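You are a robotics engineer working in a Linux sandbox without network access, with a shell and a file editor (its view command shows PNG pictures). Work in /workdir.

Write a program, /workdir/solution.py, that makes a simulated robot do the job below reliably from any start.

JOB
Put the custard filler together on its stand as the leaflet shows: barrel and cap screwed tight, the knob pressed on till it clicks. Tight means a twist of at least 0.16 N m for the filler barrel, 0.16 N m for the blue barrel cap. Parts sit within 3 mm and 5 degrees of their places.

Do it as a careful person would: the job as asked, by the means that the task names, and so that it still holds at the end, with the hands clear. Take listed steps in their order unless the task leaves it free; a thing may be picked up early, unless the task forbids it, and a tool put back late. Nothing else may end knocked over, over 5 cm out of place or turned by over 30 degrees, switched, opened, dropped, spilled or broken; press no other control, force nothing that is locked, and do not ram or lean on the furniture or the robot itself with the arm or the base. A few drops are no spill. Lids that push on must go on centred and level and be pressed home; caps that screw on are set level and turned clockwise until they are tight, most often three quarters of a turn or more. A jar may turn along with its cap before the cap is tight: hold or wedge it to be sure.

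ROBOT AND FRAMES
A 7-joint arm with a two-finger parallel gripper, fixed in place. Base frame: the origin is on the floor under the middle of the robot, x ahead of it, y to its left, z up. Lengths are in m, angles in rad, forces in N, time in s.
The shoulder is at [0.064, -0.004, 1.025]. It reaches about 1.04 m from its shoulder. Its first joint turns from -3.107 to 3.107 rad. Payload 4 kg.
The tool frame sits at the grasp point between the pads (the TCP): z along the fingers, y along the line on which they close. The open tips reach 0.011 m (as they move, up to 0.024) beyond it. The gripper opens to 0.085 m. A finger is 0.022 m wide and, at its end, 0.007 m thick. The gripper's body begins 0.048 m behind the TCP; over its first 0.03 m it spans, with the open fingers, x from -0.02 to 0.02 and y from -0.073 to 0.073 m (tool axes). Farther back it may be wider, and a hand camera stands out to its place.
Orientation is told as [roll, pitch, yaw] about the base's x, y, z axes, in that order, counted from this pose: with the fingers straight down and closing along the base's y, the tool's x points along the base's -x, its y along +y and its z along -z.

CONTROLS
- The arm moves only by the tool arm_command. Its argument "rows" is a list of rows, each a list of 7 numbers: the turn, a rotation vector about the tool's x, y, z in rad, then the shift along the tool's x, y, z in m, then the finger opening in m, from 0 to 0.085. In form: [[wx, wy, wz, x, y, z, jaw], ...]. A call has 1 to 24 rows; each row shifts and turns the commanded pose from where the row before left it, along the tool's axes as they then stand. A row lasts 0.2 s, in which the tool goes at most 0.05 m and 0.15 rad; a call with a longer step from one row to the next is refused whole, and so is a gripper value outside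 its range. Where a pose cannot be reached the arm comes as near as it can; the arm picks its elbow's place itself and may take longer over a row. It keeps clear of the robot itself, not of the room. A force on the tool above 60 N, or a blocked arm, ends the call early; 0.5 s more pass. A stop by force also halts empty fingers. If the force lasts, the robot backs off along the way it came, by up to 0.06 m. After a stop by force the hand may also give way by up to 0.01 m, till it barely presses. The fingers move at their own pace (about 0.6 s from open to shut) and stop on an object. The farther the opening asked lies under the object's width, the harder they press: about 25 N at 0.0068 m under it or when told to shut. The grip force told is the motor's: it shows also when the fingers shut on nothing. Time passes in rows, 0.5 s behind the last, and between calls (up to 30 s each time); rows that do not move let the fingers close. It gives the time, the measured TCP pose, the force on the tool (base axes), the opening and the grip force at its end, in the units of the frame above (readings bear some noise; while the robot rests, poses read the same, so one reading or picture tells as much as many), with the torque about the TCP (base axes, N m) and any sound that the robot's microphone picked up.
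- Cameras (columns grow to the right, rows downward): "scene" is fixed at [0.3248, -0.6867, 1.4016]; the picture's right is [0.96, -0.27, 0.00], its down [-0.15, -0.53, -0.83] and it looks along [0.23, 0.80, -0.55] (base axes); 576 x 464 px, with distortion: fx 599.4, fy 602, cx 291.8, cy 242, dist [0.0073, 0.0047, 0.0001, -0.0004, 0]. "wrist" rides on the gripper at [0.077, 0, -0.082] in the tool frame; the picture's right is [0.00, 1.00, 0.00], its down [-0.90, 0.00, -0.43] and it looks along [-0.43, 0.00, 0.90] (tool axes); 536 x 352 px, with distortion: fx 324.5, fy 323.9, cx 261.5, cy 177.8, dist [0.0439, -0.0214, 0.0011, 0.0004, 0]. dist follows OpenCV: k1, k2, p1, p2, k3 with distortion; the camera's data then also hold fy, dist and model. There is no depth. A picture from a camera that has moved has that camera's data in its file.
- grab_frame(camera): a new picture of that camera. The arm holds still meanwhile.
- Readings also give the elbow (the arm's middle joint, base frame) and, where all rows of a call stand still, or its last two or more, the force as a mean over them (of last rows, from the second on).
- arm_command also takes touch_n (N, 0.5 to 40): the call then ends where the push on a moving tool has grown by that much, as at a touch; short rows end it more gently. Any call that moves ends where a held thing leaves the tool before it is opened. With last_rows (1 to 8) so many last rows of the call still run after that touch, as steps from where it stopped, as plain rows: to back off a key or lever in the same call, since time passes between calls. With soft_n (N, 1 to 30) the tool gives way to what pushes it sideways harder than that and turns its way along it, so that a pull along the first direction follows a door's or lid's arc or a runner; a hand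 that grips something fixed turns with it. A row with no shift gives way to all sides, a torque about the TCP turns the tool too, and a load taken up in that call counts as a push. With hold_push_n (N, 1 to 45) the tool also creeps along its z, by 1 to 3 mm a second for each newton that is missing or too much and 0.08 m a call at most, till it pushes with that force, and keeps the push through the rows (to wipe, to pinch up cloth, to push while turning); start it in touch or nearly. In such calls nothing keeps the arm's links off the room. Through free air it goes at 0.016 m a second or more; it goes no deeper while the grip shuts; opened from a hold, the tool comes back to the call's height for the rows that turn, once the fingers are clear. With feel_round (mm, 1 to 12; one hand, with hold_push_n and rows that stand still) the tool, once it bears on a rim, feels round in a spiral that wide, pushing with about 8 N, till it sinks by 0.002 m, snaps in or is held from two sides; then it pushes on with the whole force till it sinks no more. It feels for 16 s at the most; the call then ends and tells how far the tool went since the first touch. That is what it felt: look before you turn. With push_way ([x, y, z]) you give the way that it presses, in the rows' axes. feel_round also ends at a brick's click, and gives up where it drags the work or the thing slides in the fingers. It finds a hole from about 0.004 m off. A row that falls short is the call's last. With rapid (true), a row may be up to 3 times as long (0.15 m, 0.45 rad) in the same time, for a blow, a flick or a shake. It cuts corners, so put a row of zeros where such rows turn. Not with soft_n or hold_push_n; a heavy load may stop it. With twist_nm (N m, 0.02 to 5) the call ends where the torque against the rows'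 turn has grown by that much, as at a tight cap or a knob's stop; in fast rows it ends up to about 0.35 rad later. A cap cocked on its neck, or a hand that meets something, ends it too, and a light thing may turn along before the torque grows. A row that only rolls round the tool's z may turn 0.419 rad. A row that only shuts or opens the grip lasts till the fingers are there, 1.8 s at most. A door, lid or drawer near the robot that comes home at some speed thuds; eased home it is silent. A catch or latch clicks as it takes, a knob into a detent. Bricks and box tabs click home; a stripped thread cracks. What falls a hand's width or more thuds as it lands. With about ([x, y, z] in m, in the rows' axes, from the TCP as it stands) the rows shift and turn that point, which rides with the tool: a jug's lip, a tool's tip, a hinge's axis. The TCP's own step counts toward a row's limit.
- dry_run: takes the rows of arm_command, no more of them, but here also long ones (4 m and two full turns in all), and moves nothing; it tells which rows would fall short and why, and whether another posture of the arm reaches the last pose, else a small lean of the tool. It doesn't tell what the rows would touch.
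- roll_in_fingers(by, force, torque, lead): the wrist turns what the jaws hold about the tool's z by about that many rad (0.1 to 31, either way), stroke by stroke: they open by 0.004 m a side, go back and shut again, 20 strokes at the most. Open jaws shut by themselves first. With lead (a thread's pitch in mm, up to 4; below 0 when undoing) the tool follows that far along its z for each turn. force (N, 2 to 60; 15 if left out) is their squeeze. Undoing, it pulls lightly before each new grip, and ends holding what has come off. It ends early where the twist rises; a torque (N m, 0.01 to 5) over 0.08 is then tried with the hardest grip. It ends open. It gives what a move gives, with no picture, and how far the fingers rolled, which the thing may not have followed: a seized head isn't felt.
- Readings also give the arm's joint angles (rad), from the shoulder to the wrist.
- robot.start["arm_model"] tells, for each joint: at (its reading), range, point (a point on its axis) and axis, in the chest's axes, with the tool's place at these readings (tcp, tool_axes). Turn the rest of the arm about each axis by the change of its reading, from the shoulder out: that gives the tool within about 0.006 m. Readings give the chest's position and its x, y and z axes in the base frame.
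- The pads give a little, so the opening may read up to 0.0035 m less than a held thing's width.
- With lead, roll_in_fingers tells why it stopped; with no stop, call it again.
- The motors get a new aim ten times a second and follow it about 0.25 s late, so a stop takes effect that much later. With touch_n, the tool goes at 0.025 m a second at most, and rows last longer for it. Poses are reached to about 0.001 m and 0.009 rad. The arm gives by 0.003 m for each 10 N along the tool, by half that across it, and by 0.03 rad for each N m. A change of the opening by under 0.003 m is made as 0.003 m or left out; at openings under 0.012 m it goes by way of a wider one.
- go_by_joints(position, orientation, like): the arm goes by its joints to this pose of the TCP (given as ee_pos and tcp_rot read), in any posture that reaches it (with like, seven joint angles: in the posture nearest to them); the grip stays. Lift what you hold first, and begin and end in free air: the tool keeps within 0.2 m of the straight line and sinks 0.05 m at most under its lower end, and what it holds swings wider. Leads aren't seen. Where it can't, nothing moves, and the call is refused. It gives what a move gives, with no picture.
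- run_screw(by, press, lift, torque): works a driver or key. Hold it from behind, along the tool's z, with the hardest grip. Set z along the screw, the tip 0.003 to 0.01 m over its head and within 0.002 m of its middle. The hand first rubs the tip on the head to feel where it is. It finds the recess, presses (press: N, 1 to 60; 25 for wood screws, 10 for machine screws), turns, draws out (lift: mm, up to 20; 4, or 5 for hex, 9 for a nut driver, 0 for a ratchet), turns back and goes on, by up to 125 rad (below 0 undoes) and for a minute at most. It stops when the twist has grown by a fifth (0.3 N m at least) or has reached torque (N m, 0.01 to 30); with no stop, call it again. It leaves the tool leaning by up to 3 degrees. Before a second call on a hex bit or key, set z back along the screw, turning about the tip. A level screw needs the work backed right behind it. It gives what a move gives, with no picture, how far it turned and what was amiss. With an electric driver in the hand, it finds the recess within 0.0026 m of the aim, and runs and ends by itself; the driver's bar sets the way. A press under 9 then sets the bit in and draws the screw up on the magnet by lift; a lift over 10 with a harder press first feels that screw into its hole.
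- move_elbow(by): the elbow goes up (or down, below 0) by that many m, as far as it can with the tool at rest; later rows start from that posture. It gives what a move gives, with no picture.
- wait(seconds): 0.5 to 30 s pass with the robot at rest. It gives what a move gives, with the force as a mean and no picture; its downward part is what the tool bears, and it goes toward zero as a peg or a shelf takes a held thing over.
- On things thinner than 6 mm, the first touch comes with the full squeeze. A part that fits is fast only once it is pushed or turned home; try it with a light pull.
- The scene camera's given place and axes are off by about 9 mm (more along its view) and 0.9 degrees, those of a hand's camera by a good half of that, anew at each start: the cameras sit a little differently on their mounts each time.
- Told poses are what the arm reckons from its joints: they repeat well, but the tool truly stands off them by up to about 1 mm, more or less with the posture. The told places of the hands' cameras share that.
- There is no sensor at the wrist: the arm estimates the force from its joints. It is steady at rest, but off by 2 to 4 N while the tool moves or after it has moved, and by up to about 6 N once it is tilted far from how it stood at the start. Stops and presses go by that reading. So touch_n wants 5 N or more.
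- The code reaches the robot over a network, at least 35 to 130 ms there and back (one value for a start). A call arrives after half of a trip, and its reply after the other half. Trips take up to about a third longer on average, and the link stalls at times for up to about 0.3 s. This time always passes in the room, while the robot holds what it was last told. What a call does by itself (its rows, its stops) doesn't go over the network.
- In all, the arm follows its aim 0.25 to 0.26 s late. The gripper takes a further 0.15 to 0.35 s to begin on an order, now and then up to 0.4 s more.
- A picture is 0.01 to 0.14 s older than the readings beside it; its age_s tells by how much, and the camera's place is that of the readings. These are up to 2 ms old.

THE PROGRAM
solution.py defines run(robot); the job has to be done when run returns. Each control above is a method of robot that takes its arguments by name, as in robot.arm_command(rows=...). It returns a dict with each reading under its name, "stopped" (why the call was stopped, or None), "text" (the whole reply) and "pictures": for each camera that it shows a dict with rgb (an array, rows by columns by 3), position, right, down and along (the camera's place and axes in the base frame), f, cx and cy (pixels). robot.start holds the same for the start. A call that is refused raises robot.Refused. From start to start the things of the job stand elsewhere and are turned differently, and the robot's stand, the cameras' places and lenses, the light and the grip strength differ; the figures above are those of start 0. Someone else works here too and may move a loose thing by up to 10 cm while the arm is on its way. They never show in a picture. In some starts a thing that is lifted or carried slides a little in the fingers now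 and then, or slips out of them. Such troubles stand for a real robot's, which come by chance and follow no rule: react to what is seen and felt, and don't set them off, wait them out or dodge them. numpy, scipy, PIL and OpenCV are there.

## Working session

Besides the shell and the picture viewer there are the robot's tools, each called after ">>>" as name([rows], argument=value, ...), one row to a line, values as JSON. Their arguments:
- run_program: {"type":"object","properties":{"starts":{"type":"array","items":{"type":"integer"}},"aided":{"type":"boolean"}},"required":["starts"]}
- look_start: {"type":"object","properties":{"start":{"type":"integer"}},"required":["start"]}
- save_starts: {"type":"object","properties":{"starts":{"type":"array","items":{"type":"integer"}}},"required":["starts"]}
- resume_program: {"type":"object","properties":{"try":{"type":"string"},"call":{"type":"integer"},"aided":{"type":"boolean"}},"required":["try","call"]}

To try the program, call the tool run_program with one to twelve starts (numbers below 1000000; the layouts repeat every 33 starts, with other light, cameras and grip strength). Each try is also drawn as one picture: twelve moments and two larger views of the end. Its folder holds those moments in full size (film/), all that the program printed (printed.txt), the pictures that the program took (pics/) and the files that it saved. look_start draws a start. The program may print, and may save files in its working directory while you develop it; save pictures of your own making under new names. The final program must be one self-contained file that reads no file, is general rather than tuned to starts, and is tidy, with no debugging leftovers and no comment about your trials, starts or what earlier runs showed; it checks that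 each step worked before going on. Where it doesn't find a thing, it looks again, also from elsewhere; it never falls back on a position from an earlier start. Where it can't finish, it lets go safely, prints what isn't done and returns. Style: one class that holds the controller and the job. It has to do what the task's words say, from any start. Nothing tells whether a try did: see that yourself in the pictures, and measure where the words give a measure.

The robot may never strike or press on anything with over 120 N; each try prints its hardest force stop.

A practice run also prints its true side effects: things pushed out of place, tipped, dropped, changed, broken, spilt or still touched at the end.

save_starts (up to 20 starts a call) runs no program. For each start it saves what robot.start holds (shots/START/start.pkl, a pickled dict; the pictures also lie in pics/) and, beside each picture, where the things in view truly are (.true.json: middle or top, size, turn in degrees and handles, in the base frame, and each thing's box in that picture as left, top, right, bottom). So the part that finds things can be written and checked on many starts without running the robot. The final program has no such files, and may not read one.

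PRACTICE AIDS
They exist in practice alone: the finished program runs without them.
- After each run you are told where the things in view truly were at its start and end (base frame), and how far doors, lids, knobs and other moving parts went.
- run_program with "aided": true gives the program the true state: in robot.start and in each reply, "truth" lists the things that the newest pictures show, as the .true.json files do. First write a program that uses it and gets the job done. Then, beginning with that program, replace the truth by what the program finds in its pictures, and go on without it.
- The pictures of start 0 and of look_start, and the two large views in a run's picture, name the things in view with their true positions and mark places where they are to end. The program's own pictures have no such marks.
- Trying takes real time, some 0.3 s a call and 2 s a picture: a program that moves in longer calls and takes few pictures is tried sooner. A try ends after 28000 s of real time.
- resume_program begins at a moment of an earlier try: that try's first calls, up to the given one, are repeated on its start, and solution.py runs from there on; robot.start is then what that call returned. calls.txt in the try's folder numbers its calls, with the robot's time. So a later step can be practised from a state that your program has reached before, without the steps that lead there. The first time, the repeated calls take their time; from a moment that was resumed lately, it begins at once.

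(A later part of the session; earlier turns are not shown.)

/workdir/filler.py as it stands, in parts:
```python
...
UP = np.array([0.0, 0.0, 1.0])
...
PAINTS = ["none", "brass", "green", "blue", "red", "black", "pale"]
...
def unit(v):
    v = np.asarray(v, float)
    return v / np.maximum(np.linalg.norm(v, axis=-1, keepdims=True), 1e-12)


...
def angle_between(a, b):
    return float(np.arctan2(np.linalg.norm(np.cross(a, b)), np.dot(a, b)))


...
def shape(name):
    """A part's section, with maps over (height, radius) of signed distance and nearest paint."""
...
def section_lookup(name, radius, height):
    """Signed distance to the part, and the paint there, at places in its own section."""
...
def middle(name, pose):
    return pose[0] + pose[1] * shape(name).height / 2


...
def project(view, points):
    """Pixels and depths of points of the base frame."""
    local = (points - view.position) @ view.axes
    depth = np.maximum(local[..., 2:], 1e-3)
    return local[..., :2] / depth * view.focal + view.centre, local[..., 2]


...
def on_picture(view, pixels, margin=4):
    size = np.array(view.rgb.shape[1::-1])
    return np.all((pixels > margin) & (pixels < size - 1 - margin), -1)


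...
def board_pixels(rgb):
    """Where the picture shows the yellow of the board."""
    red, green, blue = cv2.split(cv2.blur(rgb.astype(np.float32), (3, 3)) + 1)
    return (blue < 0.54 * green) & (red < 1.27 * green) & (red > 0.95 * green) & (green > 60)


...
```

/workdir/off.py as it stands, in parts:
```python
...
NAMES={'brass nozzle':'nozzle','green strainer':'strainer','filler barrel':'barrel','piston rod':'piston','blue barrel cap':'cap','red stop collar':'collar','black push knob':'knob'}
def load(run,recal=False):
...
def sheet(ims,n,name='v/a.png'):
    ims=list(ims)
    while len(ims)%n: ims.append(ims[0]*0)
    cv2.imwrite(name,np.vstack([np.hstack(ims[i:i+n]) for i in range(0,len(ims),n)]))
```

```bash
cd /workdir; cat src/g_plan.py src/h_job.py
```

```text
    # ------------------------------------------------------------ choosing grips

    def crowding(self, name, hand, lift, openings):
        """A cost for the hand being at a part, infinite if it won't fit, and the opening to use."""
        width, up = PARTS[name].width, way_up(hand[1])
        shut = from_frame(hand, hand_points(round(width / MM)))
        if self.floor_gap(shut) < 0.0012:
            return np.inf, None
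        shut_gap = self.thing_gaps(shut, name).min()
        best = np.inf, None
        for rank, opening in enumerate(openings if shut_gap > 0.002 else ()):
            opening = min(width + opening, OPEN)
            points = from_frame(hand, hand_points(round(opening / MM)))
            gap = shut_gap + 0.004
            for height in (0, 0.012, 0.028, 0.05):
                gap = min(gap, self.thing_gaps(points + height * up, name).min())
                if gap < 0.002:
                    break
            if gap > 0.002 and self.floor_gap(points) > 0.0012:
                best = min(best, (0.25 * rank + 1.5 * ramp(gap, 0.01, 0.002), opening))
            if gap > 0.01:
                break
        if best[1] and not (self.reachable(hand) and self.reachable(shifted(hand, UP * lift))):
            return np.inf, None
        return best

    def placings(self, name, grip, goals):
        """The hand's poses that bring a part, held so, to one of the goals; the easiest first."""
        lean, found = angle_between(grip[1], -UP), []
        for goal in goals:
            if not goal.on_stand or lean < PARTS[name].lean:
                positions, rotations = hands_on(grip, goal.pose)
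                ahead = np.sum(unit(positions[:, :2]) * rotations[:, :2, 0], 1)
                costs = goal.cost + awkwardness(positions, rotations) + 0.15 * np.abs(ahead - 0.35)
                found += [(costs[k], goal, (positions[k], rotations[k]))
                          for k in np.flatnonzero(np.isfinite(costs))]
        return sorted(found, key=lambda placing: placing[0])

    def best_placing(self, name, placings, limit=np.inf):
        """The cheapest of these for which there is room: cost, goal, hand's pose and opening."""
        best = limit, None, None, None
        for cost, goal, hand in placings[:60]:
            if cost >= best[0]:
                break
            slack = PARTS[name].drop if goal.on_stand else 0.0
            lift = self.stack_top - goal.pose[0][2] + 0.03 if goal.on_stand else 0.05
            extra, opening = self.crowding(name, shifted(hand, UP * slack), max(lift, 0.05), (0.016, 0.008))
            if cost + extra < best[0]:
                best = cost + extra, goal, hand, opening
        return best

    def choose_grip(self, name, goals):
        """The hand's pose and opening for picking a part up so that it can be brought to one of
        the goals; with no goals, for only gripping it. None if there is no way."""
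        options, placings, placed = [], {}, {}
        for number, grip in enumerate(grips(name)):
            positions, rotations = hands_on(grip.pose, self.parts[name])
            costs = grip.cost + awkwardness(positions, rotations)
            corners = np.array(list(itertools.product((-0.011, 0.011), (-1, 1), [0])))
            corners = corners * [1, PARTS[name].width / 2 + 0.007, 0] + UP * tip_reach(PARTS[name].width)
            costs[positions[:, 2] + np.min(rotations[:, 2] @ corners.T, 1) < TABLE_TOP + 0.001] = np.inf
            if np.isfinite(costs).any():
                placings[number] = self.placings(name, grip.pose, goals) if goals else [(0,)]
                if placings[number]:
                    options += [(costs[k] + placings[number][0][0], costs[k], number, (positions[k], rotations[k]))
                                for k in np.flatnonzero(np.isfinite(costs))]
        best = np.inf, None
        for least, cost, number, hand in sorted(options, key=lambda option: option[0])[:4000]:
            if least >= best[0] - 0.05:
                break
            if cost + placed.get(number, 0) >= best[0]:
                continue
            extra, opening = self.crowding(name, hand, 0.05, (0.022, 0.013, 0.007))
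            if least + extra >= best[0]:
                continue
            if number not in placed:
                body = hand_points(round(PARTS[name].width / MM) + 7)
                if part_distance(body, name, grips(name)[number].pose).min() < 0.0025:
                    placed[number] = np.inf
                else:
                    placed[number] = self.best_placing(name, placings[number])[0] if goals else 0
            if cost + extra + placed[number] < best[0]:
                best = cost + extra + placed[number], (hand, opening)
        return best[1]

    def stand_goal(self, name):
        return [SimpleNamespace(pose=self.place_of(name, home=False), cost=0.0, on_stand=True)]

    def board_goals(self, name, near, lying):
        """Free places on the board at which a part may be stood up, or laid down."""
        ticks = np.arange(-0.085, 0.07, 0.015), np.arange(-0.24, 0.245, 0.015), [BOARD_TOP + 0.012]
        spots = from_frame(self.board, np.stack(np.meshgrid(*ticks), -1).reshape(-1, 3))
        spread = max(shape(name).radius, shape(name).height / 2 * lying)
        angles = np.linspace(0, 2 * np.pi, 12, False)
        ring = np.c_[np.cos(angles), np.sin(angles), np.zeros(12)] * spread
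        room = self.thing_gaps(np.vstack([spots + step for step in ring] + [spots]), name).reshape(13, -1).min(0)
        costs = (1.5 * np.linalg.norm((spots - near)[:, :2], axis=1) + ramp(room, 0.05, 0.01)
                 + 2 * np.maximum(np.linalg.norm(spots[:, :2], axis=1) - 0.62, 0)
                 + 0.4 * ramp(np.linalg.norm((spots - self.stand[0])[:, :2], axis=1), 0.18, 0.1))
        costs[room < 0.01] = np.inf
        goals = []
        for _ in range(4):
            if np.isfinite(costs.min()):
                spot, cost = spots[costs.argmin()], costs.min()
                costs[np.linalg.norm(spots - spot, axis=1) < 0.045] = np.inf
                polar = PARTS[name].lying if lying else 0.0
                for aside in (0, 0.8, -0.8, 1.5, -1.5) if lying else (0,):
                    heading = np.arctan2(-spot[1], -spot[0]) + aside
                    axis = turn(UP * heading) @ [np.sin(polar), 0, np.cos(polar)]
                    foot = spot - axis * shape(name).height / 2
                    foot[2] += BOARD_TOP - lowest_height(name, foot[None], axis[None])[0]
                    goals.append(SimpleNamespace(pose=(foot, axis), cost=cost + 0.2 * abs(aside), on_stand=False))
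        return goals

    # ------------------------------------------------------------ handling

    def reach_for(self, name, hand, opening):
        """Brings the open fingers round a part, after a last look that it is still there."""
        if not self.travel(shifted(hand, 0.05 * way_up(hand[1])), opening):
            raise RuntimeError(f"no free way to the {name}")
        expected = self.parts[name]
        pose, support = fit_part(name, expected, [self.look()], self.solids(name), (3, 2, 1.5), 2)
        shift = pose[0] - expected[0]
        if support < SEEN or np.linalg.norm(shift) > 0.003:
            raise RuntimeError(f"the {name} is no longer where it was")
        self.parts[name] = shifted(expected, shift / 2)
        if self.feel_to(shifted(hand, shift / 2)) > 0.003:
            raise RuntimeError(f"the fingers met something on their way to the {name}")

    def pick_up(self, name, hand, opening):
        self.reach_for(name, hand, opening)
        self.set_jaw(PARTS[name].width - 0.009)
        self.rest()
        if not self.gripping(name):
            self.set_jaw(opening)
            raise RuntimeError(f"the fingers missed the {name}")
        foot, axis = to_hand(self.hand, self.parts.pop(name))
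        touched = foot + axis * np.clip((UP * 0.015 - foot) @ axis, *PARTS[name].band)
        self.held, self.grip = name, (foot - [0, touched[1], 0], axis)
        self.move(shifted(self.aim, UP * 0.05), 0.012)

    def let_go(self, opening):
        """Opens the fingers and draws them off the part."""
        name, self.held = self.held, None
        if name:
            self.parts[name] = to_base(self.hand, self.grip)
        self.set_jaw(opening)
        self.move(shifted(self.aim, 0.05 * way_up(self.aim[1])), 0.012)

    def holding_at(self, pose, like):
        """The hand's pose, turned about like this one, that has the held part at a pose."""
        rotation = turn(swing(like[1] @ self.grip[1], pose[1])) @ like[1]
        return pose[0] - rotation @ self.grip[0], rotation

    def bring(self, goals):
        """Carries the held part to just beside and over one of the goals, and sees there how it
        sits in the fingers. Gives the goal, the hand's pose at it, the opening and the picture."""
        name = self.held
        for _ in range(4):
            _, goal, hand, opening = self.best_placing(name, self.placings(name, self.grip, goals))
            if goal is None:
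                raise RuntimeError(f"the {name} cannot be put there as it is held")
            if goal.on_stand:
                back = -unit(np.cross(hand[1][:, 1], -UP) * [1, 1, 0])
                over = UP * (self.stack_top + 0.015 - goal.pose[0][2]) + 0.045 * back
            else:
                over = UP * 0.03
            if not self.travel(shifted(hand, over)):
                raise RuntimeError(f"no free way with the {name}")
            view = self.look()
            if self.measure_grip(view) < 0.004:
                return goal, self.holding_at(goal.pose, hand), opening, view
        raise RuntimeError(f"the {name} does not keep still in the fingers")

    def set_down(self, goals):
        """Stands or lays the held part on the board."""
        goal, hand, opening, _ = self.bring(goals)
        self.move(shifted(hand, UP * 0.012), 0.01)
        self.feel_to(shifted(hand, -UP * 0.003), 0.0015, 6)
        self.let_go(opening)

    def put_on(self):
        """Lowers the held part onto the stand till it rests, and lets go of it."""
        name = self.held
        for _ in range(3):
            _, hand, opening, view = self.bring(self.stand_goal(name))
            before = self.stand[0]
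            if (self.settle_stand([view], (5, 3, 2, 1.5), 0.5) < SEEN
                    or np.linalg.norm(self.stand[0] - before) > 0.0015):
                self.unsure_of_stand = True
                raise RuntimeError("the stand is not as it was")
            hand = self.holding_at(self.place_of(name, home=False), hand)
            over = shifted(hand, UP * (self.stack_top - self.place_of(name, home=False)[0][2] + 0.008))
            self.move(shifted(over, UP * 0.007), 0.015)
            self.move(over, 0.01)
            if self.lower_onto(name, hand):
                if name == "knob":
                    self.press_knob()
                self.let_go(opening)
                return
            self.move(shifted(over, UP * 0.007), 0.01)
        raise RuntimeError(f"the {name} does not go on")

    def lower_onto(self, name, hand):
        """Lowers the hand, feeling for the way in if the part catches; tells whether it got in."""
        for attempt in range(3):
            below = np.r_[self.aim[0][:2], hand[0][2] - 0.004], self.aim[1]
            self.feel_to(below, 0.002, 7)
            if self.hand[0][2] - hand[0][2] < PARTS[name].drop + 0.001:
                return True
            if attempt < 2:
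                self.note(self.robot.arm_command(
                    rows=[[0.0] * 6 + [self.jaw]] * 3, hold_push_n=8, feel_round=4,
                    push_way=(self.aim[1].T @ -UP).tolist()))
                self.aim = self.hand
        return False

    def press_knob(self):
        """Pushes the held knob down till it clicks."""
        for force in (28, 38):
            self.move(shifted(self.aim, -UP * 0.02), 0.0015, touch_n=force)
            self.clicked = self.clicked or any(word in self.reading["text"] for word in ("snap", "click"))
            if self.clicked:
                return

    def screw_down(self, name):
        """Turns a part that rests on its thread till it is tight; gives the twist that it took."""
        choice = self.choose_grip(name, None)
        if choice is None:
            raise RuntimeError(f"no room to grip the {name}")
        hand, _ = choice
        width = PARTS[name].width
        self.reach_for(name, hand, width + 0.02)
        heading = swing_and_heading(hand)[1]
        tips = {"barrel": 0.074, "cap": 0.003}[name]
        upright = self.stand[0] + UP * (self.parts[name][0][2] + tips + tip_reach(width)), hand_down(heading)
        self.move(upright, 0.01)
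        rolled = 0.0
        while rolled < 24:
            self.note(self.robot.roll_in_fingers(by=12, force=20, torque=0.3, lead=THREAD_PITCH_MM))
            self.aim, self.jaw = self.hand, width + 0.014
            rolled += 12
            if "twist" in self.reading["text"]:
                break
        self.set_jaw(width + 0.016)
        upright = np.r_[upright[0][:2], self.aim[0][2]], upright[1]
        self.move(upright)
        twist = self.try_twist()
        self.set_jaw(width + 0.02)
        self.aim = self.hand
        self.move(shifted(hand, UP * min(0, self.place_of(name)[0][2] - self.parts[name][0][2] + 0.004)), 0.01)
        self.let_go(width + 0.02)
        return twist

    def try_twist(self):
        """Turns on with the hardest grip, pushing the stand down so that it stays, and gives the
        greatest twist that is felt at rest."""
        self.rest()
        idle, twist = self.reading["torque"][2], 0.0
        self.set_jaw(0)
        for _ in range(12):
            rows = [[0, 0, 0.025, 0, 0, 0, 0.0]] * 2 + [[0.0] * 7] * 2
            self.note(self.robot.arm_command(rows=rows, hold_push_n=10))
            twist = max(twist, self.reading["torque"][2] - idle)
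            if twist > 2.5 * TIGHT_NM:
                break
        return twist

    # ------------------------------------------------------------ the job

    def sits_at(self, name, expected, below=0.002, above=0.002):
        """Looks whether a part is at its pose on the stand."""
        self.parts[name] = expected
        top = expected[0] + UP * shape(name).height
        views = self.look_round(top - UP * min(shape(name).height / 2, 0.03) * (name != "nozzle"),
                                (1.5, -1.5), 0.2, name)
        pose, support = fit_part(name, expected, views, self.solids(name), (5, 3, 2, 1.5))
        off = middle(name, pose) - middle(name, expected)
        if (support > SEEN and np.linalg.norm(off[:2]) < 0.0025 and -below < off[2] < above
                and angle_between(pose[1], UP) < 0.07):
            self.parts[name] = shifted(expected, UP * off[2])
            return True
        return False

    def fetch(self, name):
        """Gets a part into the hand so that it can go on the stand, first turning it on the
        board, or clearing room round it, if need be."""
        for _ in range(5):
            self.locate(name)
            choice = self.choose_grip(name, self.stand_goal(name))
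            if choice:
                return self.pick_up(name, *choice)
            if not self.shift_on_board(name):
                place = middle(name, self.parts[name])
                loose = [other for other in self.parts if other != name and other not in self.fitted]
                loose.sort(key=lambda other: part_distance(place[None], other, self.parts[other])[0])
                for other in loose[:2]:
                    self.locate(other)
                    if self.shift_on_board(other, away=place):
                        break
                else:
                    break
        raise RuntimeError(f"no way to grip the {name}")

    def shift_on_board(self, name, away=None):
        """Stands a part on a free place, or else lays it down handier; tells whether it could."""
        near = middle(name, self.parts[name])
        for lying in (True,) if name == "nozzle" else (False, True):
            goals = self.board_goals(name, near, lying)
            if away is not None:
                goals = [goal for goal in goals if np.linalg.norm((goal.pose[0] - away)[:2]) > 0.11]
            choice = goals and self.choose_grip(name, goals)
            if choice:
                self.pick_up(name, *choice)
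                self.set_down(goals)
                return True
        return False

    def fit_on(self, name):
        """One step of the leaflet."""
        if name not in self.resting:
            self.fetch(name)
            self.put_on()
            self.resting = [name]
        if name in SCREWED:
            if not self.sits_at(name, self.place_of(name, home=False), 0.011, 0.004):
                self.resting = []
                raise RuntimeError(f"the {name} does not sit level on its thread")
            twist = self.screw_down(name)
            if twist < 1.75 * TIGHT_NM:
                raise RuntimeError(f"the {name} is not tight")
            print(f"The {name} is tight: it stood a twist of {twist:.2f} N m.")
        self.resting = []
        if not self.sits_at(name, self.place_of(name), 0.0025, 0.0025):
            raise RuntimeError(f"the {name} is not in its place")
        self.fitted.append(name)

    def recover(self):
        """After a setback: frees the hand and gets it clear of the work."""
        if self.held:
            near = self.aim[0]
            self.set_down(self.board_goals(self.held, near, False) + self.board_goals(self.held, near, True))
        self.go_home()

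    def run(self):
        self.resting, self.clicked = [], False
        self.find_all()
        setbacks = 0
        while len(self.fitted) < len(PARTS) and setbacks < 4:
            name = list(PARTS)[len(self.fitted)]
            try:
                self.fit_on(name)
            except RuntimeError as trouble:
                print(f"Setback: {trouble}.")
                setbacks += 1
                self.recover()
        self.go_home()
        print("Done:", self.fitted)
```

```bash
cd /workdir; cat dev.py off.py t9.py build.sh; cat runs/014_start13/log.txt | cut -c1-200 | head -120
```

```text
import sys, pickle, time, traceback, numpy as np
import filler
from filler import *
np.set_printoptions(precision=3,suppress=True,linewidth=200)
NAMES={'brass nozzle':'nozzle','green strainer':'strainer','filler barrel':'barrel','piston rod':'piston','blue barrel cap':'cap','red stop collar':'collar','black push knob':'knob'}
INV={v:k for k,v in NAMES.items()}
class Spy:
    """logs every call and keeps the pictures"""
    def __init__(s,robot):
        s._r=robot; s.start=robot.start; s.Refused=robot.Refused; s.shots=[]; s.last=robot.start; s.n=0; s.tag=''; s.truth={t['name']:t for t in robot.start.get('truth',[])}
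        s.f=open('calls.log','w')
    def __getattr__(s,name):
        fn=getattr(s._r,name)
        def call(**kw):
            r=fn(**kw); s.n+=1
            for t in r.get('truth',[]): s.truth[t['name']]=t
            if name=='grab_frame':
                s.shots.append(dict(pic=r['pictures'][kw['camera']],reading={k:s.last[k] for k in('ee_pos','tcp_rot','opening','time_s')},truth=r.get('truth'),tag=s.tag,cam=kw['camera'],n=s.n))
                s.f.write(f'{s.n} shot {len(s.shots)-1} {s.tag}\n')
            elif name=='dry_run':
                if 'short' in r['text']: s.f.write(f'{s.n} dry {r["text"][:300]}\n'); print('   dry short',s.n,r['text'][:120].replace('\n',' '))
            else:
                s.last=r
                std=('time_s','ee_pos','tcp_rot','force','mean force','torque','opening','grip_force','joint angles','elbow','joints allow','chest','stops so far')
                extra=[l for l in r['text'].split('\n') if not l.startswith(std)]
                k={a:(len(b) if a=='rows' else b) for a,b in kw.items() if a not in('like','orientation','position','push_way')}
                s.f.write(f"{s.n} {name[:4]} {k} t={r['time_s']} p={r['ee_pos']} r={r['tcp_rot']} F={r['force']} T={r['torque']} o={r['opening']} g={r['grip_force']} {' | '.join(extra)}\n")
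                if any(w in r['text'] for w in('heard','limit','left the tool','out of reach','blocked')) or 'feel_round' in kw: print('   !',s.n,' | '.join(extra)[:200])
            s.f.flush(); return r
        return call
    def save(s,**kw):
        for q in s.shots:
            q['pic']=dict(q['pic']); q['pic']['png']=cv2.imencode('.png',q['pic'].pop('rgb'))[1]
        pickle.dump(dict(start=s.start,shots=s.shots,**kw),open('shots.pkl','wb'))
FITS=[]
_fit=filler.fit_part
def fit(name,pose,*a,**k):
    p,s=_fit(name,pose,*a,**k); FITS.append(f"{name[:3]} d{((middle(name,p)-middle(name,pose))*1000).round(1)} {np.degrees(angle_between(p[1],pose[1])):.1f}d s{s:.2f}"); return p,s
filler.fit_part=fit
class Dev(Filler):
    events=[]
    def err(s,n,pose=None):
        t=s.robot.truth.get(INV[n]); pose=pose or s.parts.get(n)
        if pose is None: return f'{n[:3]} NONE'
        if t is None: return f'{n[:3]} at {middle(n,pose)} {np.degrees(angle_between(pose[1],UP)):.0f}'
        e=np.linalg.norm(middle(n,pose)-t['centre'])*1000; a=np.degrees(angle_between(pose[1],UP)); dt=a-t['tilt']
        if n=='collar': dt=min(a,180-a)-min(t['tilt'],180-t['tilt'])
        return f"{n[:3]} {e:.1f}mm,{dt:.0f}d"+(' !!' if e>3 or abs(dt)>6 else '')
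    def say(s,*a): print(f"{s.robot.n} t{s.reading['time_s']:.0f}",*a)
    def look(s):
        v=super().look(); v.shot=len(s.robot.shots)-1; return v
    def find_all(s):
        s.robot.tag='survey'; super().find_all(); t=s.robot.truth.get('filler stand')
        s.say('found',[s.err(n) for n in PARTS],'stand',(s.stand[0]-(t['centre'] if t else 0))[:2]*1000,FITS[-1],'board',s.board[0][:2],np.degrees(turn_of(s.board[1])[2]).round(),np.degrees(turn_of(s.stand[1])[2]).round())
    def search(s,name,views,near=None,*a,**k):
        state=dict(name=name,shots=[v.shot for v in views],near=near,a=a,k=k,parts=dict(s.parts),fitted=list(s.fitted),stand=s.stand,board=s.board,truth=s.robot.truth.get(INV[name]))
        t=time.time(); r=super().search(name,views,near,*a,**k); state['result']=r; s.events.append(state)
        if near is not None: s.say('  search',s.err(name,r[0]) if r[0] else 'none','%.2f'%r[1],FITS[-1][-5:],'%.1fs'%(time.time()-t),len(views))
        return r
    def locate(s,name):
        s.robot.tag='locate '+name; super().locate(name); s.say('located',s.err(name))
    def choose_grip(s,name,goals,*a):
        t=time.time(); r=super().choose_grip(name,goals,*a)
        if r: g=to_hand(r[0],s.parts[name]); s.say('grip',name,'goals',len(goals or []),f"lean {np.degrees(np.arctan2(g[1][0],-g[1][2])):.0f} tilt {np.degrees(angle_between(r[0][1][:,2],-UP)):.0f} head {np.degrees(swing_and_heading(r[0])[1]):.0f} foot {g[0]*1000} open {r[1]*1000:.0f} {time.time()-t:.1f}s")
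        else: s.say('NO grip',name,len(goals or []),f'{time.time()-t:.1f}s')
        return r
    def reach_for(s,name,*a):
        s.robot.tag='reach '+name
        try: super().reach_for(name,*a)
        finally: s.say('  reach',FITS[-1])
    def measure_grip(s,view):
        k=len(FITS); before=s.grip; r=super().measure_grip(view); s.robot.shots[view.shot].update(tag='held '+s.held,grip=before); s.say('  held',FITS[k:k+1],'%.1f'%(r*1000),s.err(s.held,to_base(view.hand,s.grip))); return r
    def settle_stand(s,*a):
        r=super().settle_stand(*a); t=s.robot.truth.get('filler stand'); s.say('  stand',FITS[-1],((s.stand[0]-(t['centre'] if t else 0))[:2]*1000).round(1)); return r
    def lower_onto(s,name,hand):
        n=s.robot.n; r=super().lower_onto(name,hand); s.say('  lower',name,r,((s.hand[0]-hand[0])*1000).round(1),s.robot.n-n,'calls'); return r
    def sits_at(s,name,*a):
        s.robot.tag='check '+name; k=len(FITS); r=super().sits_at(name,*a); t=s.robot.truth.get(INV[name]); s.say('check',name,r,FITS[k:k+1],t and (t['centre'],t['tilt'])); return r
def main(robot):
    sys.stdout=open('log.txt','w',buffering=1)
    r=Spy(robot); c=Dev(r); t=time.time()
    try: c.run()
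    except Exception: traceback.print_exc(file=sys.stdout)
    print('real %.0f s'%(time.time()-t))
    r.save(truth=r.truth,mount=c.mount,yellow=c.yellow,events=c.events)
import filler
from filler import *
import pickle,glob,time,os,sys
np.set_printoptions(precision=4,suppress=True,linewidth=200)
NAMES={'brass nozzle':'nozzle','green strainer':'strainer','filler barrel':'barrel','piston rod':'piston','blue barrel cap':'cap','red stop collar':'collar','black push knob':'knob'}
def load(run,recal=False):
    D=pickle.load(open(run+'/shots.pkl','rb')); c=Filler(SimpleNamespace(start=D['start'])); V=[]
    for s in D['shots']:
        if s['cam']!='wrist': continue
        if 'png' in s['pic']: s['pic']['rgb']=cv2.imdecode(s['pic']['png'],1)
        c.reading=s['reading']; v=c.make_view(s['pic'],c.hand,s['reading']['opening']); v.tag=s['tag']; v.truth=s['truth']; v.n=s.get('n'); V.append(v)
    if 'mount' in D and not recal: c.mount=D['mount']
    elif os.path.exists(run+'/mount.npy') and not recal: c.mount=np.load(run+'/mount.npy')
    else:
        c.mount=calibrate([v for v in V if v.tag=='survey']); np.save(run+'/mount.npy',c.mount)
    for v in V: c.seat_camera(v)
    return c,V,D
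def crop(v,centre,half=0.04,size=400,draw=(),gamma=0.8):
    uv,d=project(v,np.array(centre)); h=half/d*v.focal[0]; k=size/(2*h)
    M=np.array([[k,0,size/2-k*uv[0]],[0,k,size/2-k*uv[1]]])
    im=cv2.warpAffine((255*(v.rgb[:,:,::-1]/255.)**gamma).astype(np.uint8),M,(size,size),flags=cv2.INTER_CUBIC)
    for name,pose in draw:
        P,T=outline(name,pose,v.position,0.002); P=P[in_sight(v,P,{})]
        for q in project(v,P)[0]@M[:,:2].T+M[:,2]: cv2.circle(im,(int(q[0]*16),int(q[1]*16)),14,(255,0,255) if name!='collar' else (0,255,0),-1,cv2.LINE_AA,4)
    return im
def sheet(ims,n,name='v/a.png'):
    ims=list(ims)
    while len(ims)%n: ims.append(ims[0]*0)
    cv2.imwrite(name,np.vstack([np.hstack(ims[i:i+n]) for i in range(0,len(ims),n)]))
from off import *
c,V,D=load('runs/014_start13'); c.yellow=D['yellow']; ims=[]
for e in D['events']:
    if e['name'] in('collar','knob') and e['near'] is not None:
        n=e['name']; W=[V[i] for i in e['shots']]; t=e['truth']; tp=(np.array(t['centre'])-UP*shape(n).height/2,UP)
        for v in W: v.paints=paint_maps(v,c.yellow); v.hidden=v.fingers
        tp,s=fit_part(n,tp,W,{},(2,1.5)); r=e['result'][0]
        print(n,'true sup',s,[score_poses(n,np.array([tp[0],r[0]]),np.array([tp[1],r[1]]),W,w) for w in(.003,.002,.0013,.0008)])
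        ims+=[crop(v,t['centre'],0.032,260,[(n,r)]) for v in W]+[crop(v,t['centre'],0.032,260,[(n,tp)]) for v in W]
sheet(ims,6)
#!/bin/sh
cd /workdir; cat src/[a-z]_*.py > filler.py
35 t47   stand nec d[2.3 0.4 0. ] 0.0d s0.63 [0.3 0.4]
51 t82   stand nec d[-0.2 -0.1  0. ] 0.0d s0.70 [0.1 0.3]
51 t82 found ['noz 6.1mm,12d !!', 'str 0.6mm,1d', 'bar 0.4mm,1d', 'pis 1.0mm,0d', 'cap 0.5mm,4d', 'col 4.0mm,13d !!', 'kno 1.3mm,6d'] stand [0.086 0.271] nec d[-0.2 -0.1  0. ] 0.0d s0.70 board [ 0.628
63 t96   search noz 0.6mm,1d 0.81 s0.84 1.1s 3
63 t96   search bar 0.8mm,1d 0.91 s0.65 1.0s 3
63 t96 located noz 0.5mm,0d
63 t96 grip nozzle goals 1 lean 0 tilt 0 head -80 foot [ 0.     0.    53.754] open 61 0.1s
69 t106   reach noz d[ 0.3 -0.1 -0. ] 0.0d s0.87
77 t115   held ['noz d[ 0.   0.2 -0.3] 0.3d s0.73'] 0.3 noz 0.7mm,0d
77 t115   stand nec d[-0.2  0.3 -0. ] 0.0d s0.67 [-0.   0.4]
81 t124   lower nozzle True [ 0.2 -0.3  2.1] 2 calls
92 t138 check nozzle True ['noz d[-0.1 -0.8 -0.4] 0.8d s0.80'] ([0.63, -0.021, 0.875], 0)
105 t155   search str 0.6mm,1d 1.05 s0.84 0.8s 3
105 t155 located str 0.7mm,0d
105 t155 grip strainer goals 1 lean 0 tilt 0 head -0 foot [ 0.     0.    24.754] open 61 0.6s
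112 t168   reach str d[ 0.4  0.  -0. ] 0.0d s0.89
120 t178   held ['str d[0.3 0.7 0.3] 1.1d s0.82'] 1.4 str 1.6mm,0d
120 t178   stand noz d[ 0.3 -0.2 -0. ] 0.0d s0.76 [0.1 0.3]
123 t183   lower strainer True [ 0.3  0.3 -0.8] 1 calls
134 t197 check strainer True ['str d[ 0.6 -0.5 -0.2] 1.2d s0.79'] ([0.631, -0.021, 0.899], 0)
146 t211   search bar 0.8mm,0d 0.91 s0.67 1.0s 3
146 t211   search cap 0.3mm,1d 0.88 s0.89 0.7s 3
146 t211 located bar 0.8mm,0d
146 t211 NO grip barrel 1 0.4s
146 t211 grip barrel goals 4 lean -55 tilt 36 head 2 foot [37.408  0.    29.192] open 72 1.8s
152 t226   reach bar d[-0.2 -0.2 -0. ] 0.0d s0.70
160 t238   held ['bar d[ 0.7 -0.   0.7] 1.1d s0.61'] 1.1 bar 0.2mm,-1d
177 t262   search bar 0.6mm,0d 0.68 s0.68 1.1s 3
177 t262 located bar 0.5mm,0d
177 t262 grip barrel goals 1 lean 0 tilt 0 head -80 foot [ 0.     0.    87.999] open 72 0.3s
183 t271   reach bar d[-0.   0.3 -0. ] 0.0d s0.61
191 t279   held ['bar d[ 0.3  0.4 -1.3] 0.1d s0.68'] 1.4 bar 1.9mm,0d
191 t279   stand str d[ 0.9 -0.3  0. ] 0.0d s0.79 [0.6 0.1]
194 t286   lower barrel True [-0.5  0.4 -1.4] 1 calls
205 t300 check barrel True ['bar d[-0.2  0.2 -0.9] 0.2d s0.65'] ([0.63, -0.02, 0.932], 0)
205 t300 grip barrel goals 0 lean 0 tilt 0 head -100 foot [ 0.     0.    87.999] open 72 0.2s
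212 t313   reach bar d[-0.4  0.2 -0. ] 0.0d s0.68
The barrel is tight: it stood a twist of 0.62 N m.
235 t446 check barrel True ['bar d[-0.5  1.3 -0.8] 0.1d s0.69'] ([0.63, -0.019, 0.923], 0)
247 t460   search pis 0.6mm,0d 0.76 s0.84 1.4s 3
247 t460 located pis 0.5mm,0d
247 t460 grip piston goals 1 lean 0 tilt 0 head -110 foot [  0.      0.    114.639] open 34 0.4s
253 t469   reach pis d[ 0.5 -0.1 -0. ] 0.0d s0.84
262 t482   held ['pis d[ 0.7 -0.2  0.2] 0.2d s0.86'] 0.7 pis 0.2mm,0d
262 t482   stand bar d[-0.4  1.6 -0. ] 0.0d s0.57 [ 0.3 -0.1]
267 t495   lower piston True [ 0.  -0.4  0. ] 3 calls
278 t510 check piston True ['pis d[-0.1  0.2  0.3] 0.4d s0.72'] ([0.63, -0.02, 0.969], 0)
291 t525   search cap 0.5mm,5d 0.84 s0.65 1.1s 3
291 t525 located cap 0.6mm,0d
291 t525 grip cap goals 1 lean 0 tilt 0 head -70 foot [ 0.    0.   24.82] open 80 1.0s
298 t536   reach cap d[ 0.1 -0.1 -0. ] 0.0d s0.76
307 t546   held ['cap d[-0.1  1.1 -1.7] 0.9d s0.64'] 0.9 cap 1.4mm,0d
307 t546   stand pis d[-0.1  0.3 -0. ] 0.0d s0.68 [0.3 0. ]
312 t559   lower cap True [-0.2  0.4 -1.1] 3 calls
323 t574 check cap True ['cap d[-0.3  0.5 -1.2] 0.1d s0.75'] ([0.63, -0.019, 0.978], 0)
323 t574 grip cap goals 0 lean 0 tilt 0 head -100 foot [ 0.    0.   22.32] open 80 12.9s
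330 t600   reach cap d[-0.   0.4 -0. ] 0.0d s0.86
The cap is tight: it stood a twist of 0.48 N m.
353 t730 check cap True ['cap d[-0.4  0.6 -0.8] 0.4d s0.75'] ([0.63, -0.019, 0.969], 0)
366 t746   search col 3.8mm,17d !! 0.85 s0.42 1.2s 3
366 t746 located col 3.8mm,17d !!
366 t746 grip collar goals 1 lean 24 tilt 7 head -11 foot [-6.508 -0.    25.69 ] open 48 0.2s
372 t758   reach col d[-0.2 -0.2 -0. ] 0.0d s0.42
380 t768   held ['col d[ 0.3 -2.6 -2.4] 13.5d s0.47'] 6.6 col 3.3mm,-4d !!
384 t771   held ['col d[ 1.7 -1.4  1.4] 4.1d s0.75'] 3.6 col 0.7mm,-1d
384 t771   stand cap d[ 0.1  0.4 -0. ] 0.0d s0.94 [0.4 0.2]
389 t783   lower collar True [-0.4  0.3 -0.3] 3 calls
400 t798 check collar True ['col d[-0.8  0.7 -0.1] 0.7d s0.84'] ([0.629, -0.019, 0.995], 0)
412 t812   search kno 1.7mm,9d !! 0.67 s0.45 0.8s 3
412 t812 located kno 1.7mm,9d !!
412 t812 grip knob goals 1 lean 8 tilt 1 head -31 foot [-2.783 -0.    33.424] open 62 0.1s
418 t823   reach kno d[-0.  0. -0.] 0.0d s0.47
427 t834   held ['kno d[ 0.7 -0.9 -0.8] 6.1d s0.52'] 2.9 kno 1.8mm,-2d
427 t834   stand col d[-0.6  0.3 -0. ] 0.0d s0.96 [0.  0.4]
430 t839   lower knob True [ 0.1  0.1 -3. ] 1 calls
   ! 431 heard: snap
442 t857 check knob True ['kno d[ 0.7 -0.5  0.2] 0.4d s0.66'] ([0.63, -0.02, 1.034], 0)
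   ! 443 out of reach, approached as far as the arm can: row 3 (row 3: joint 6 at its end (1 is at the shoulder); short by 0.007 m and 0.035 rad)
Done: ['nozzle', 'strainer', 'barrel', 'piston', 'cap', 'collar', 'knob']
real 1226 s
```

```bash
cd /workdir; cat t3.py; python -c "
import pickle
p=pickle.load(open('runs/007_start0/parts.pkl','rb')); print(p)
D=pickle.load(open('runs/007_start0/shots.pkl','rb')); print(D.keys(), [s['tag'] for s in D['shots']]); print(D['shots'][-1]['truth'][:3])
"; ls runs runs/007_start0
```

```text
from off import *
from multiprocessing import Pool
cv2.setNumThreads(1)
def job(run):
    c,V,D=load(run); S=np.array(D['truth']['filler stand']['centre']); S[2]=0; c.stand=(S,np.eye(3))
    W=[v for v in V if v.tag=='survey']
    c.yellow=np.median(np.vstack([v.rgb[board_pixels(v.rgb)] for v in W]),0)
    T={NAMES[n]:t for n,t in D['truth'].items() if n in NAMES}; out=run[9:]+' '; t0=time.time()
    for n in ['cap','strainer','collar','barrel','nozzle','knob','piston']:
        R=c.search(n,W)
        if not R: out+=f'{n} NONE; '; continue
        pose=R[0][1]; Wn=[v for v in V if NAMES.get(v.tag)==n]
        pose,sup=fit_part(n,pose,W+Wn,c.parts,reaches=(3,2,2,1.5)); c.parts[n]=pose
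        e=np.linalg.norm(middle(n,pose)-T[n]['centre'])*1000; dt=np.degrees(angle_between(pose[1],UP))-T[n]['tilt']
        out+=f"{n[:3]} {R[0][0]:.2f}/{R[1][0] if len(R)>1 else 0:.2f} {e:.0f},{dt:.0f}{'!!' if e>4 or abs(dt)>7 else ''}; "
    pickle.dump(c.parts,open(run+'/parts.pkl','wb'))
    return out+'%.0fs'%(time.time()-t0)
with Pool(2) as p:
    for o in p.imap(job,sorted(glob.glob('runs/007_*'))): print(o,flush=True)
{'cap': (array([0.54286084, 0.31449225, 0.80613769]), array([-0.02257077,  0.24848759,  0.96837208])), 'strainer': (array([0.67574628, 0.31963938, 0.80446084]), array([-0.01032439,  0.27216377,  0.96219556])), 'collar': (array([ 0.66821195, -0.29835789,  0.8124675 ]), array([-0.04341549,  0.99905393, -0.00251662])), 'barrel': (array([0.47154994, 0.1048931 , 0.83253894]), array([ 0.76343914, -0.64587549, -0.00235014])), 'nozzle': (array([0.50780919, 0.16986746, 0.80476716]), array([-0.91380273,  0.19447834,  0.35657082])), 'knob': (array([ 0.61327897, -0.09110958,  0.81018296]), array([-0.18211426,  0.39478079,  0.90054568])), 'piston': (array([ 0.59491128, -0.20833174,  0.80777321]), array([-4.42422663e-04,  6.58886393e-04,  9.99999685e-01]))}
dict_keys(['start', 'shots', 'truth']) ['survey', 'survey', 'survey', 'survey', 'survey', 'survey', 'survey', 'survey', 'neck', 'neck', 'neck', 'neck', 'brass nozzle', 'brass nozzle', 'filler barrel', 'filler barrel', 'blue barrel cap', 'blue barrel cap', 'green strainer', 'red stop collar', 'red stop collar', 'black push knob', 'black push knob', 'piston rod', 'piston rod']
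[{'name': 'brass nozzle', 'centre': [0.485, 0.175, 0.814], 'size': [0.039, 0.039, 0.05], 'yaw': 57.0, 'tilt': 68, 'foot_top_z': [0.779, 0.849]}, {'name': 'green strainer', 'centre': [0.676, 0.321, 0.811], 'size': [0.039, 0.039, 0.011], 'yaw': -14.0, 'tilt': 16, 'foot_top_z': [0.799, 0.822]}, {'name': 'piston rod', 'centre': [0.595, -0.208, 0.869], 'size': [0.04, 0.04, 0.122], 'yaw': 35.0, 'tilt': 0, 'foot_top_z': [0.808, 0.93]}]
runs:
003_start14
004_start24
005_start1
005_start11
005_start24
006_start10
006_start2
007_start0
007_start12
007_start14
007_start17
007_start19
007_start21
007_start25
007_start29
007_start3
007_start32
007_start5
007_start8
008_start11
009_start11
010_start11
011_start11
012_start11
013_start13
014_start13

runs/007_start0:
calls.log
calls.txt
film
film.png
log.txt
mount.npy
mount_ba.npy
parts.pkl
pics
printed.txt
shots.pkl
solution.py
```

```bash
cd /workdir; cat > t10.py <<'EOF'
# colour statistics of the paints
from off import *
import matplotlib
EOF
python -c "import matplotlib" ; cat > t10.py <<'EOF'
from off import *
cv2.setNumThreads(1)
acc={p:[] for p in PAINTS}
for run in sorted(glob.glob('runs/007_*')):
    c,V,D=load(run); P=pickle.load(open(run+'/parts.pkl','rb')); T={NAMES[n]:t for n,t in D['truth'].items() if n in NAMES}
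    W=[v for v in V if v.tag=='survey']; y=np.median(np.vstack([v.rgb[board_pixels(v.rgb)] for v in W]),0)
    for v in V:
        n=NAMES.get(v.tag)
        if not n or n not in P: continue
        pose=P[n]
        if np.linalg.norm(middle(n,pose)-T[n]['centre'])>0.0018 or abs(np.degrees(angle_between(pose[1],UP))-T[n]['tilt'])>4: continue
        board=v.rgb[board_pixels(v.rgb)]; ex=np.median(board[:,1])/y[1] if len(board)>8000 else 1
        col=cv2.GaussianBlur(v.rgb.astype(np.float32),(0,0),0.8)+2; L=np.log(col/(y*ex)); F=np.stack([L[...,0]-L[...,1],L[...,2]-L[...,1],L[...,1]],-1)
        uv,d=project(v,middle(n,pose)); h=int((shape(n).height/2+0.03)/d*v.focal[0])
        px=np.stack(np.meshgrid(np.arange(-h,h,2),np.arange(-h,h,2)),-1).reshape(-1,2)+uv.astype(int); px=px[on_picture(v,px)]; px=px[v.fingers[px[:,1],px[:,0]]==0]
        ray=unit(np.c_[(px-v.centre)/v.focal,np.ones(len(px))])@v.axes.T
        Q=v.position+ray[:,None]*(np.linalg.norm(middle(n,pose)-v.position)+np.arange(-0.08,0.08,0.001))[:,None]
        o=Q-pose[0]; hh=o@pose[1]; dist,paint=section_lookup(n,np.sqrt(np.maximum((o**2).sum(-1)-hh**2,0)),hh)
        hit=dist.min(1)<-0.001; pa=paint[np.arange(len(px)),np.argmax(dist<0,1)]; f=F[px[:,1],px[:,0]]
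        for k,p in enumerate(PAINTS):
            if k: acc[p].append(f[hit&(pa==k)])
        acc['none'].append(f[(dist.min(1)>0.002)&(dist.min(1)<0.012)])
acc={p:np.vstack(a) for p,a in acc.items()}; pickle.dump(acc,open('v/paint.pkl','wb'))
ims=[]
for i,j,rx,ry in((0,1,(-2,2),(-1,2.5)),(1,2,(-1,2.5),(-3,1))):
  for p,a in acc.items():
    H=np.histogram2d(a[:,j],a[:,i],100,[ry,rx])[0][::-1]; H=np.log1p(H/H.sum()*3000); im=cv2.resize(cv2.applyColorMap((H/H.max()*255).astype(np.uint8),cv2.COLORMAP_INFERNO),(250,250),interpolation=cv2.INTER_NEAREST)
    for x in np.arange(-3,3,0.5):
        u=int((x-rx[0])/(rx[1]-rx[0])*250); w=250-int((x-ry[0])/(ry[1]-ry[0])*250); g=(200,200,200) if x==0 else (70,70,70)
        cv2.line(im,(u,0),(u,250),g); cv2.line(im,(0,w),(250,w),g)
    cv2.putText(im,p,(5,15),0,.5,(255,255,255)); ims.append(im)
sheet(ims,7)
EOF
OMP_NUM_THREADS=1 python t10.py
```

```text
Traceback (most recent call last):
  File "<string>", line 1, in <module>
    import matplotlib
ModuleNotFoundError: No module named 'matplotlib'
```

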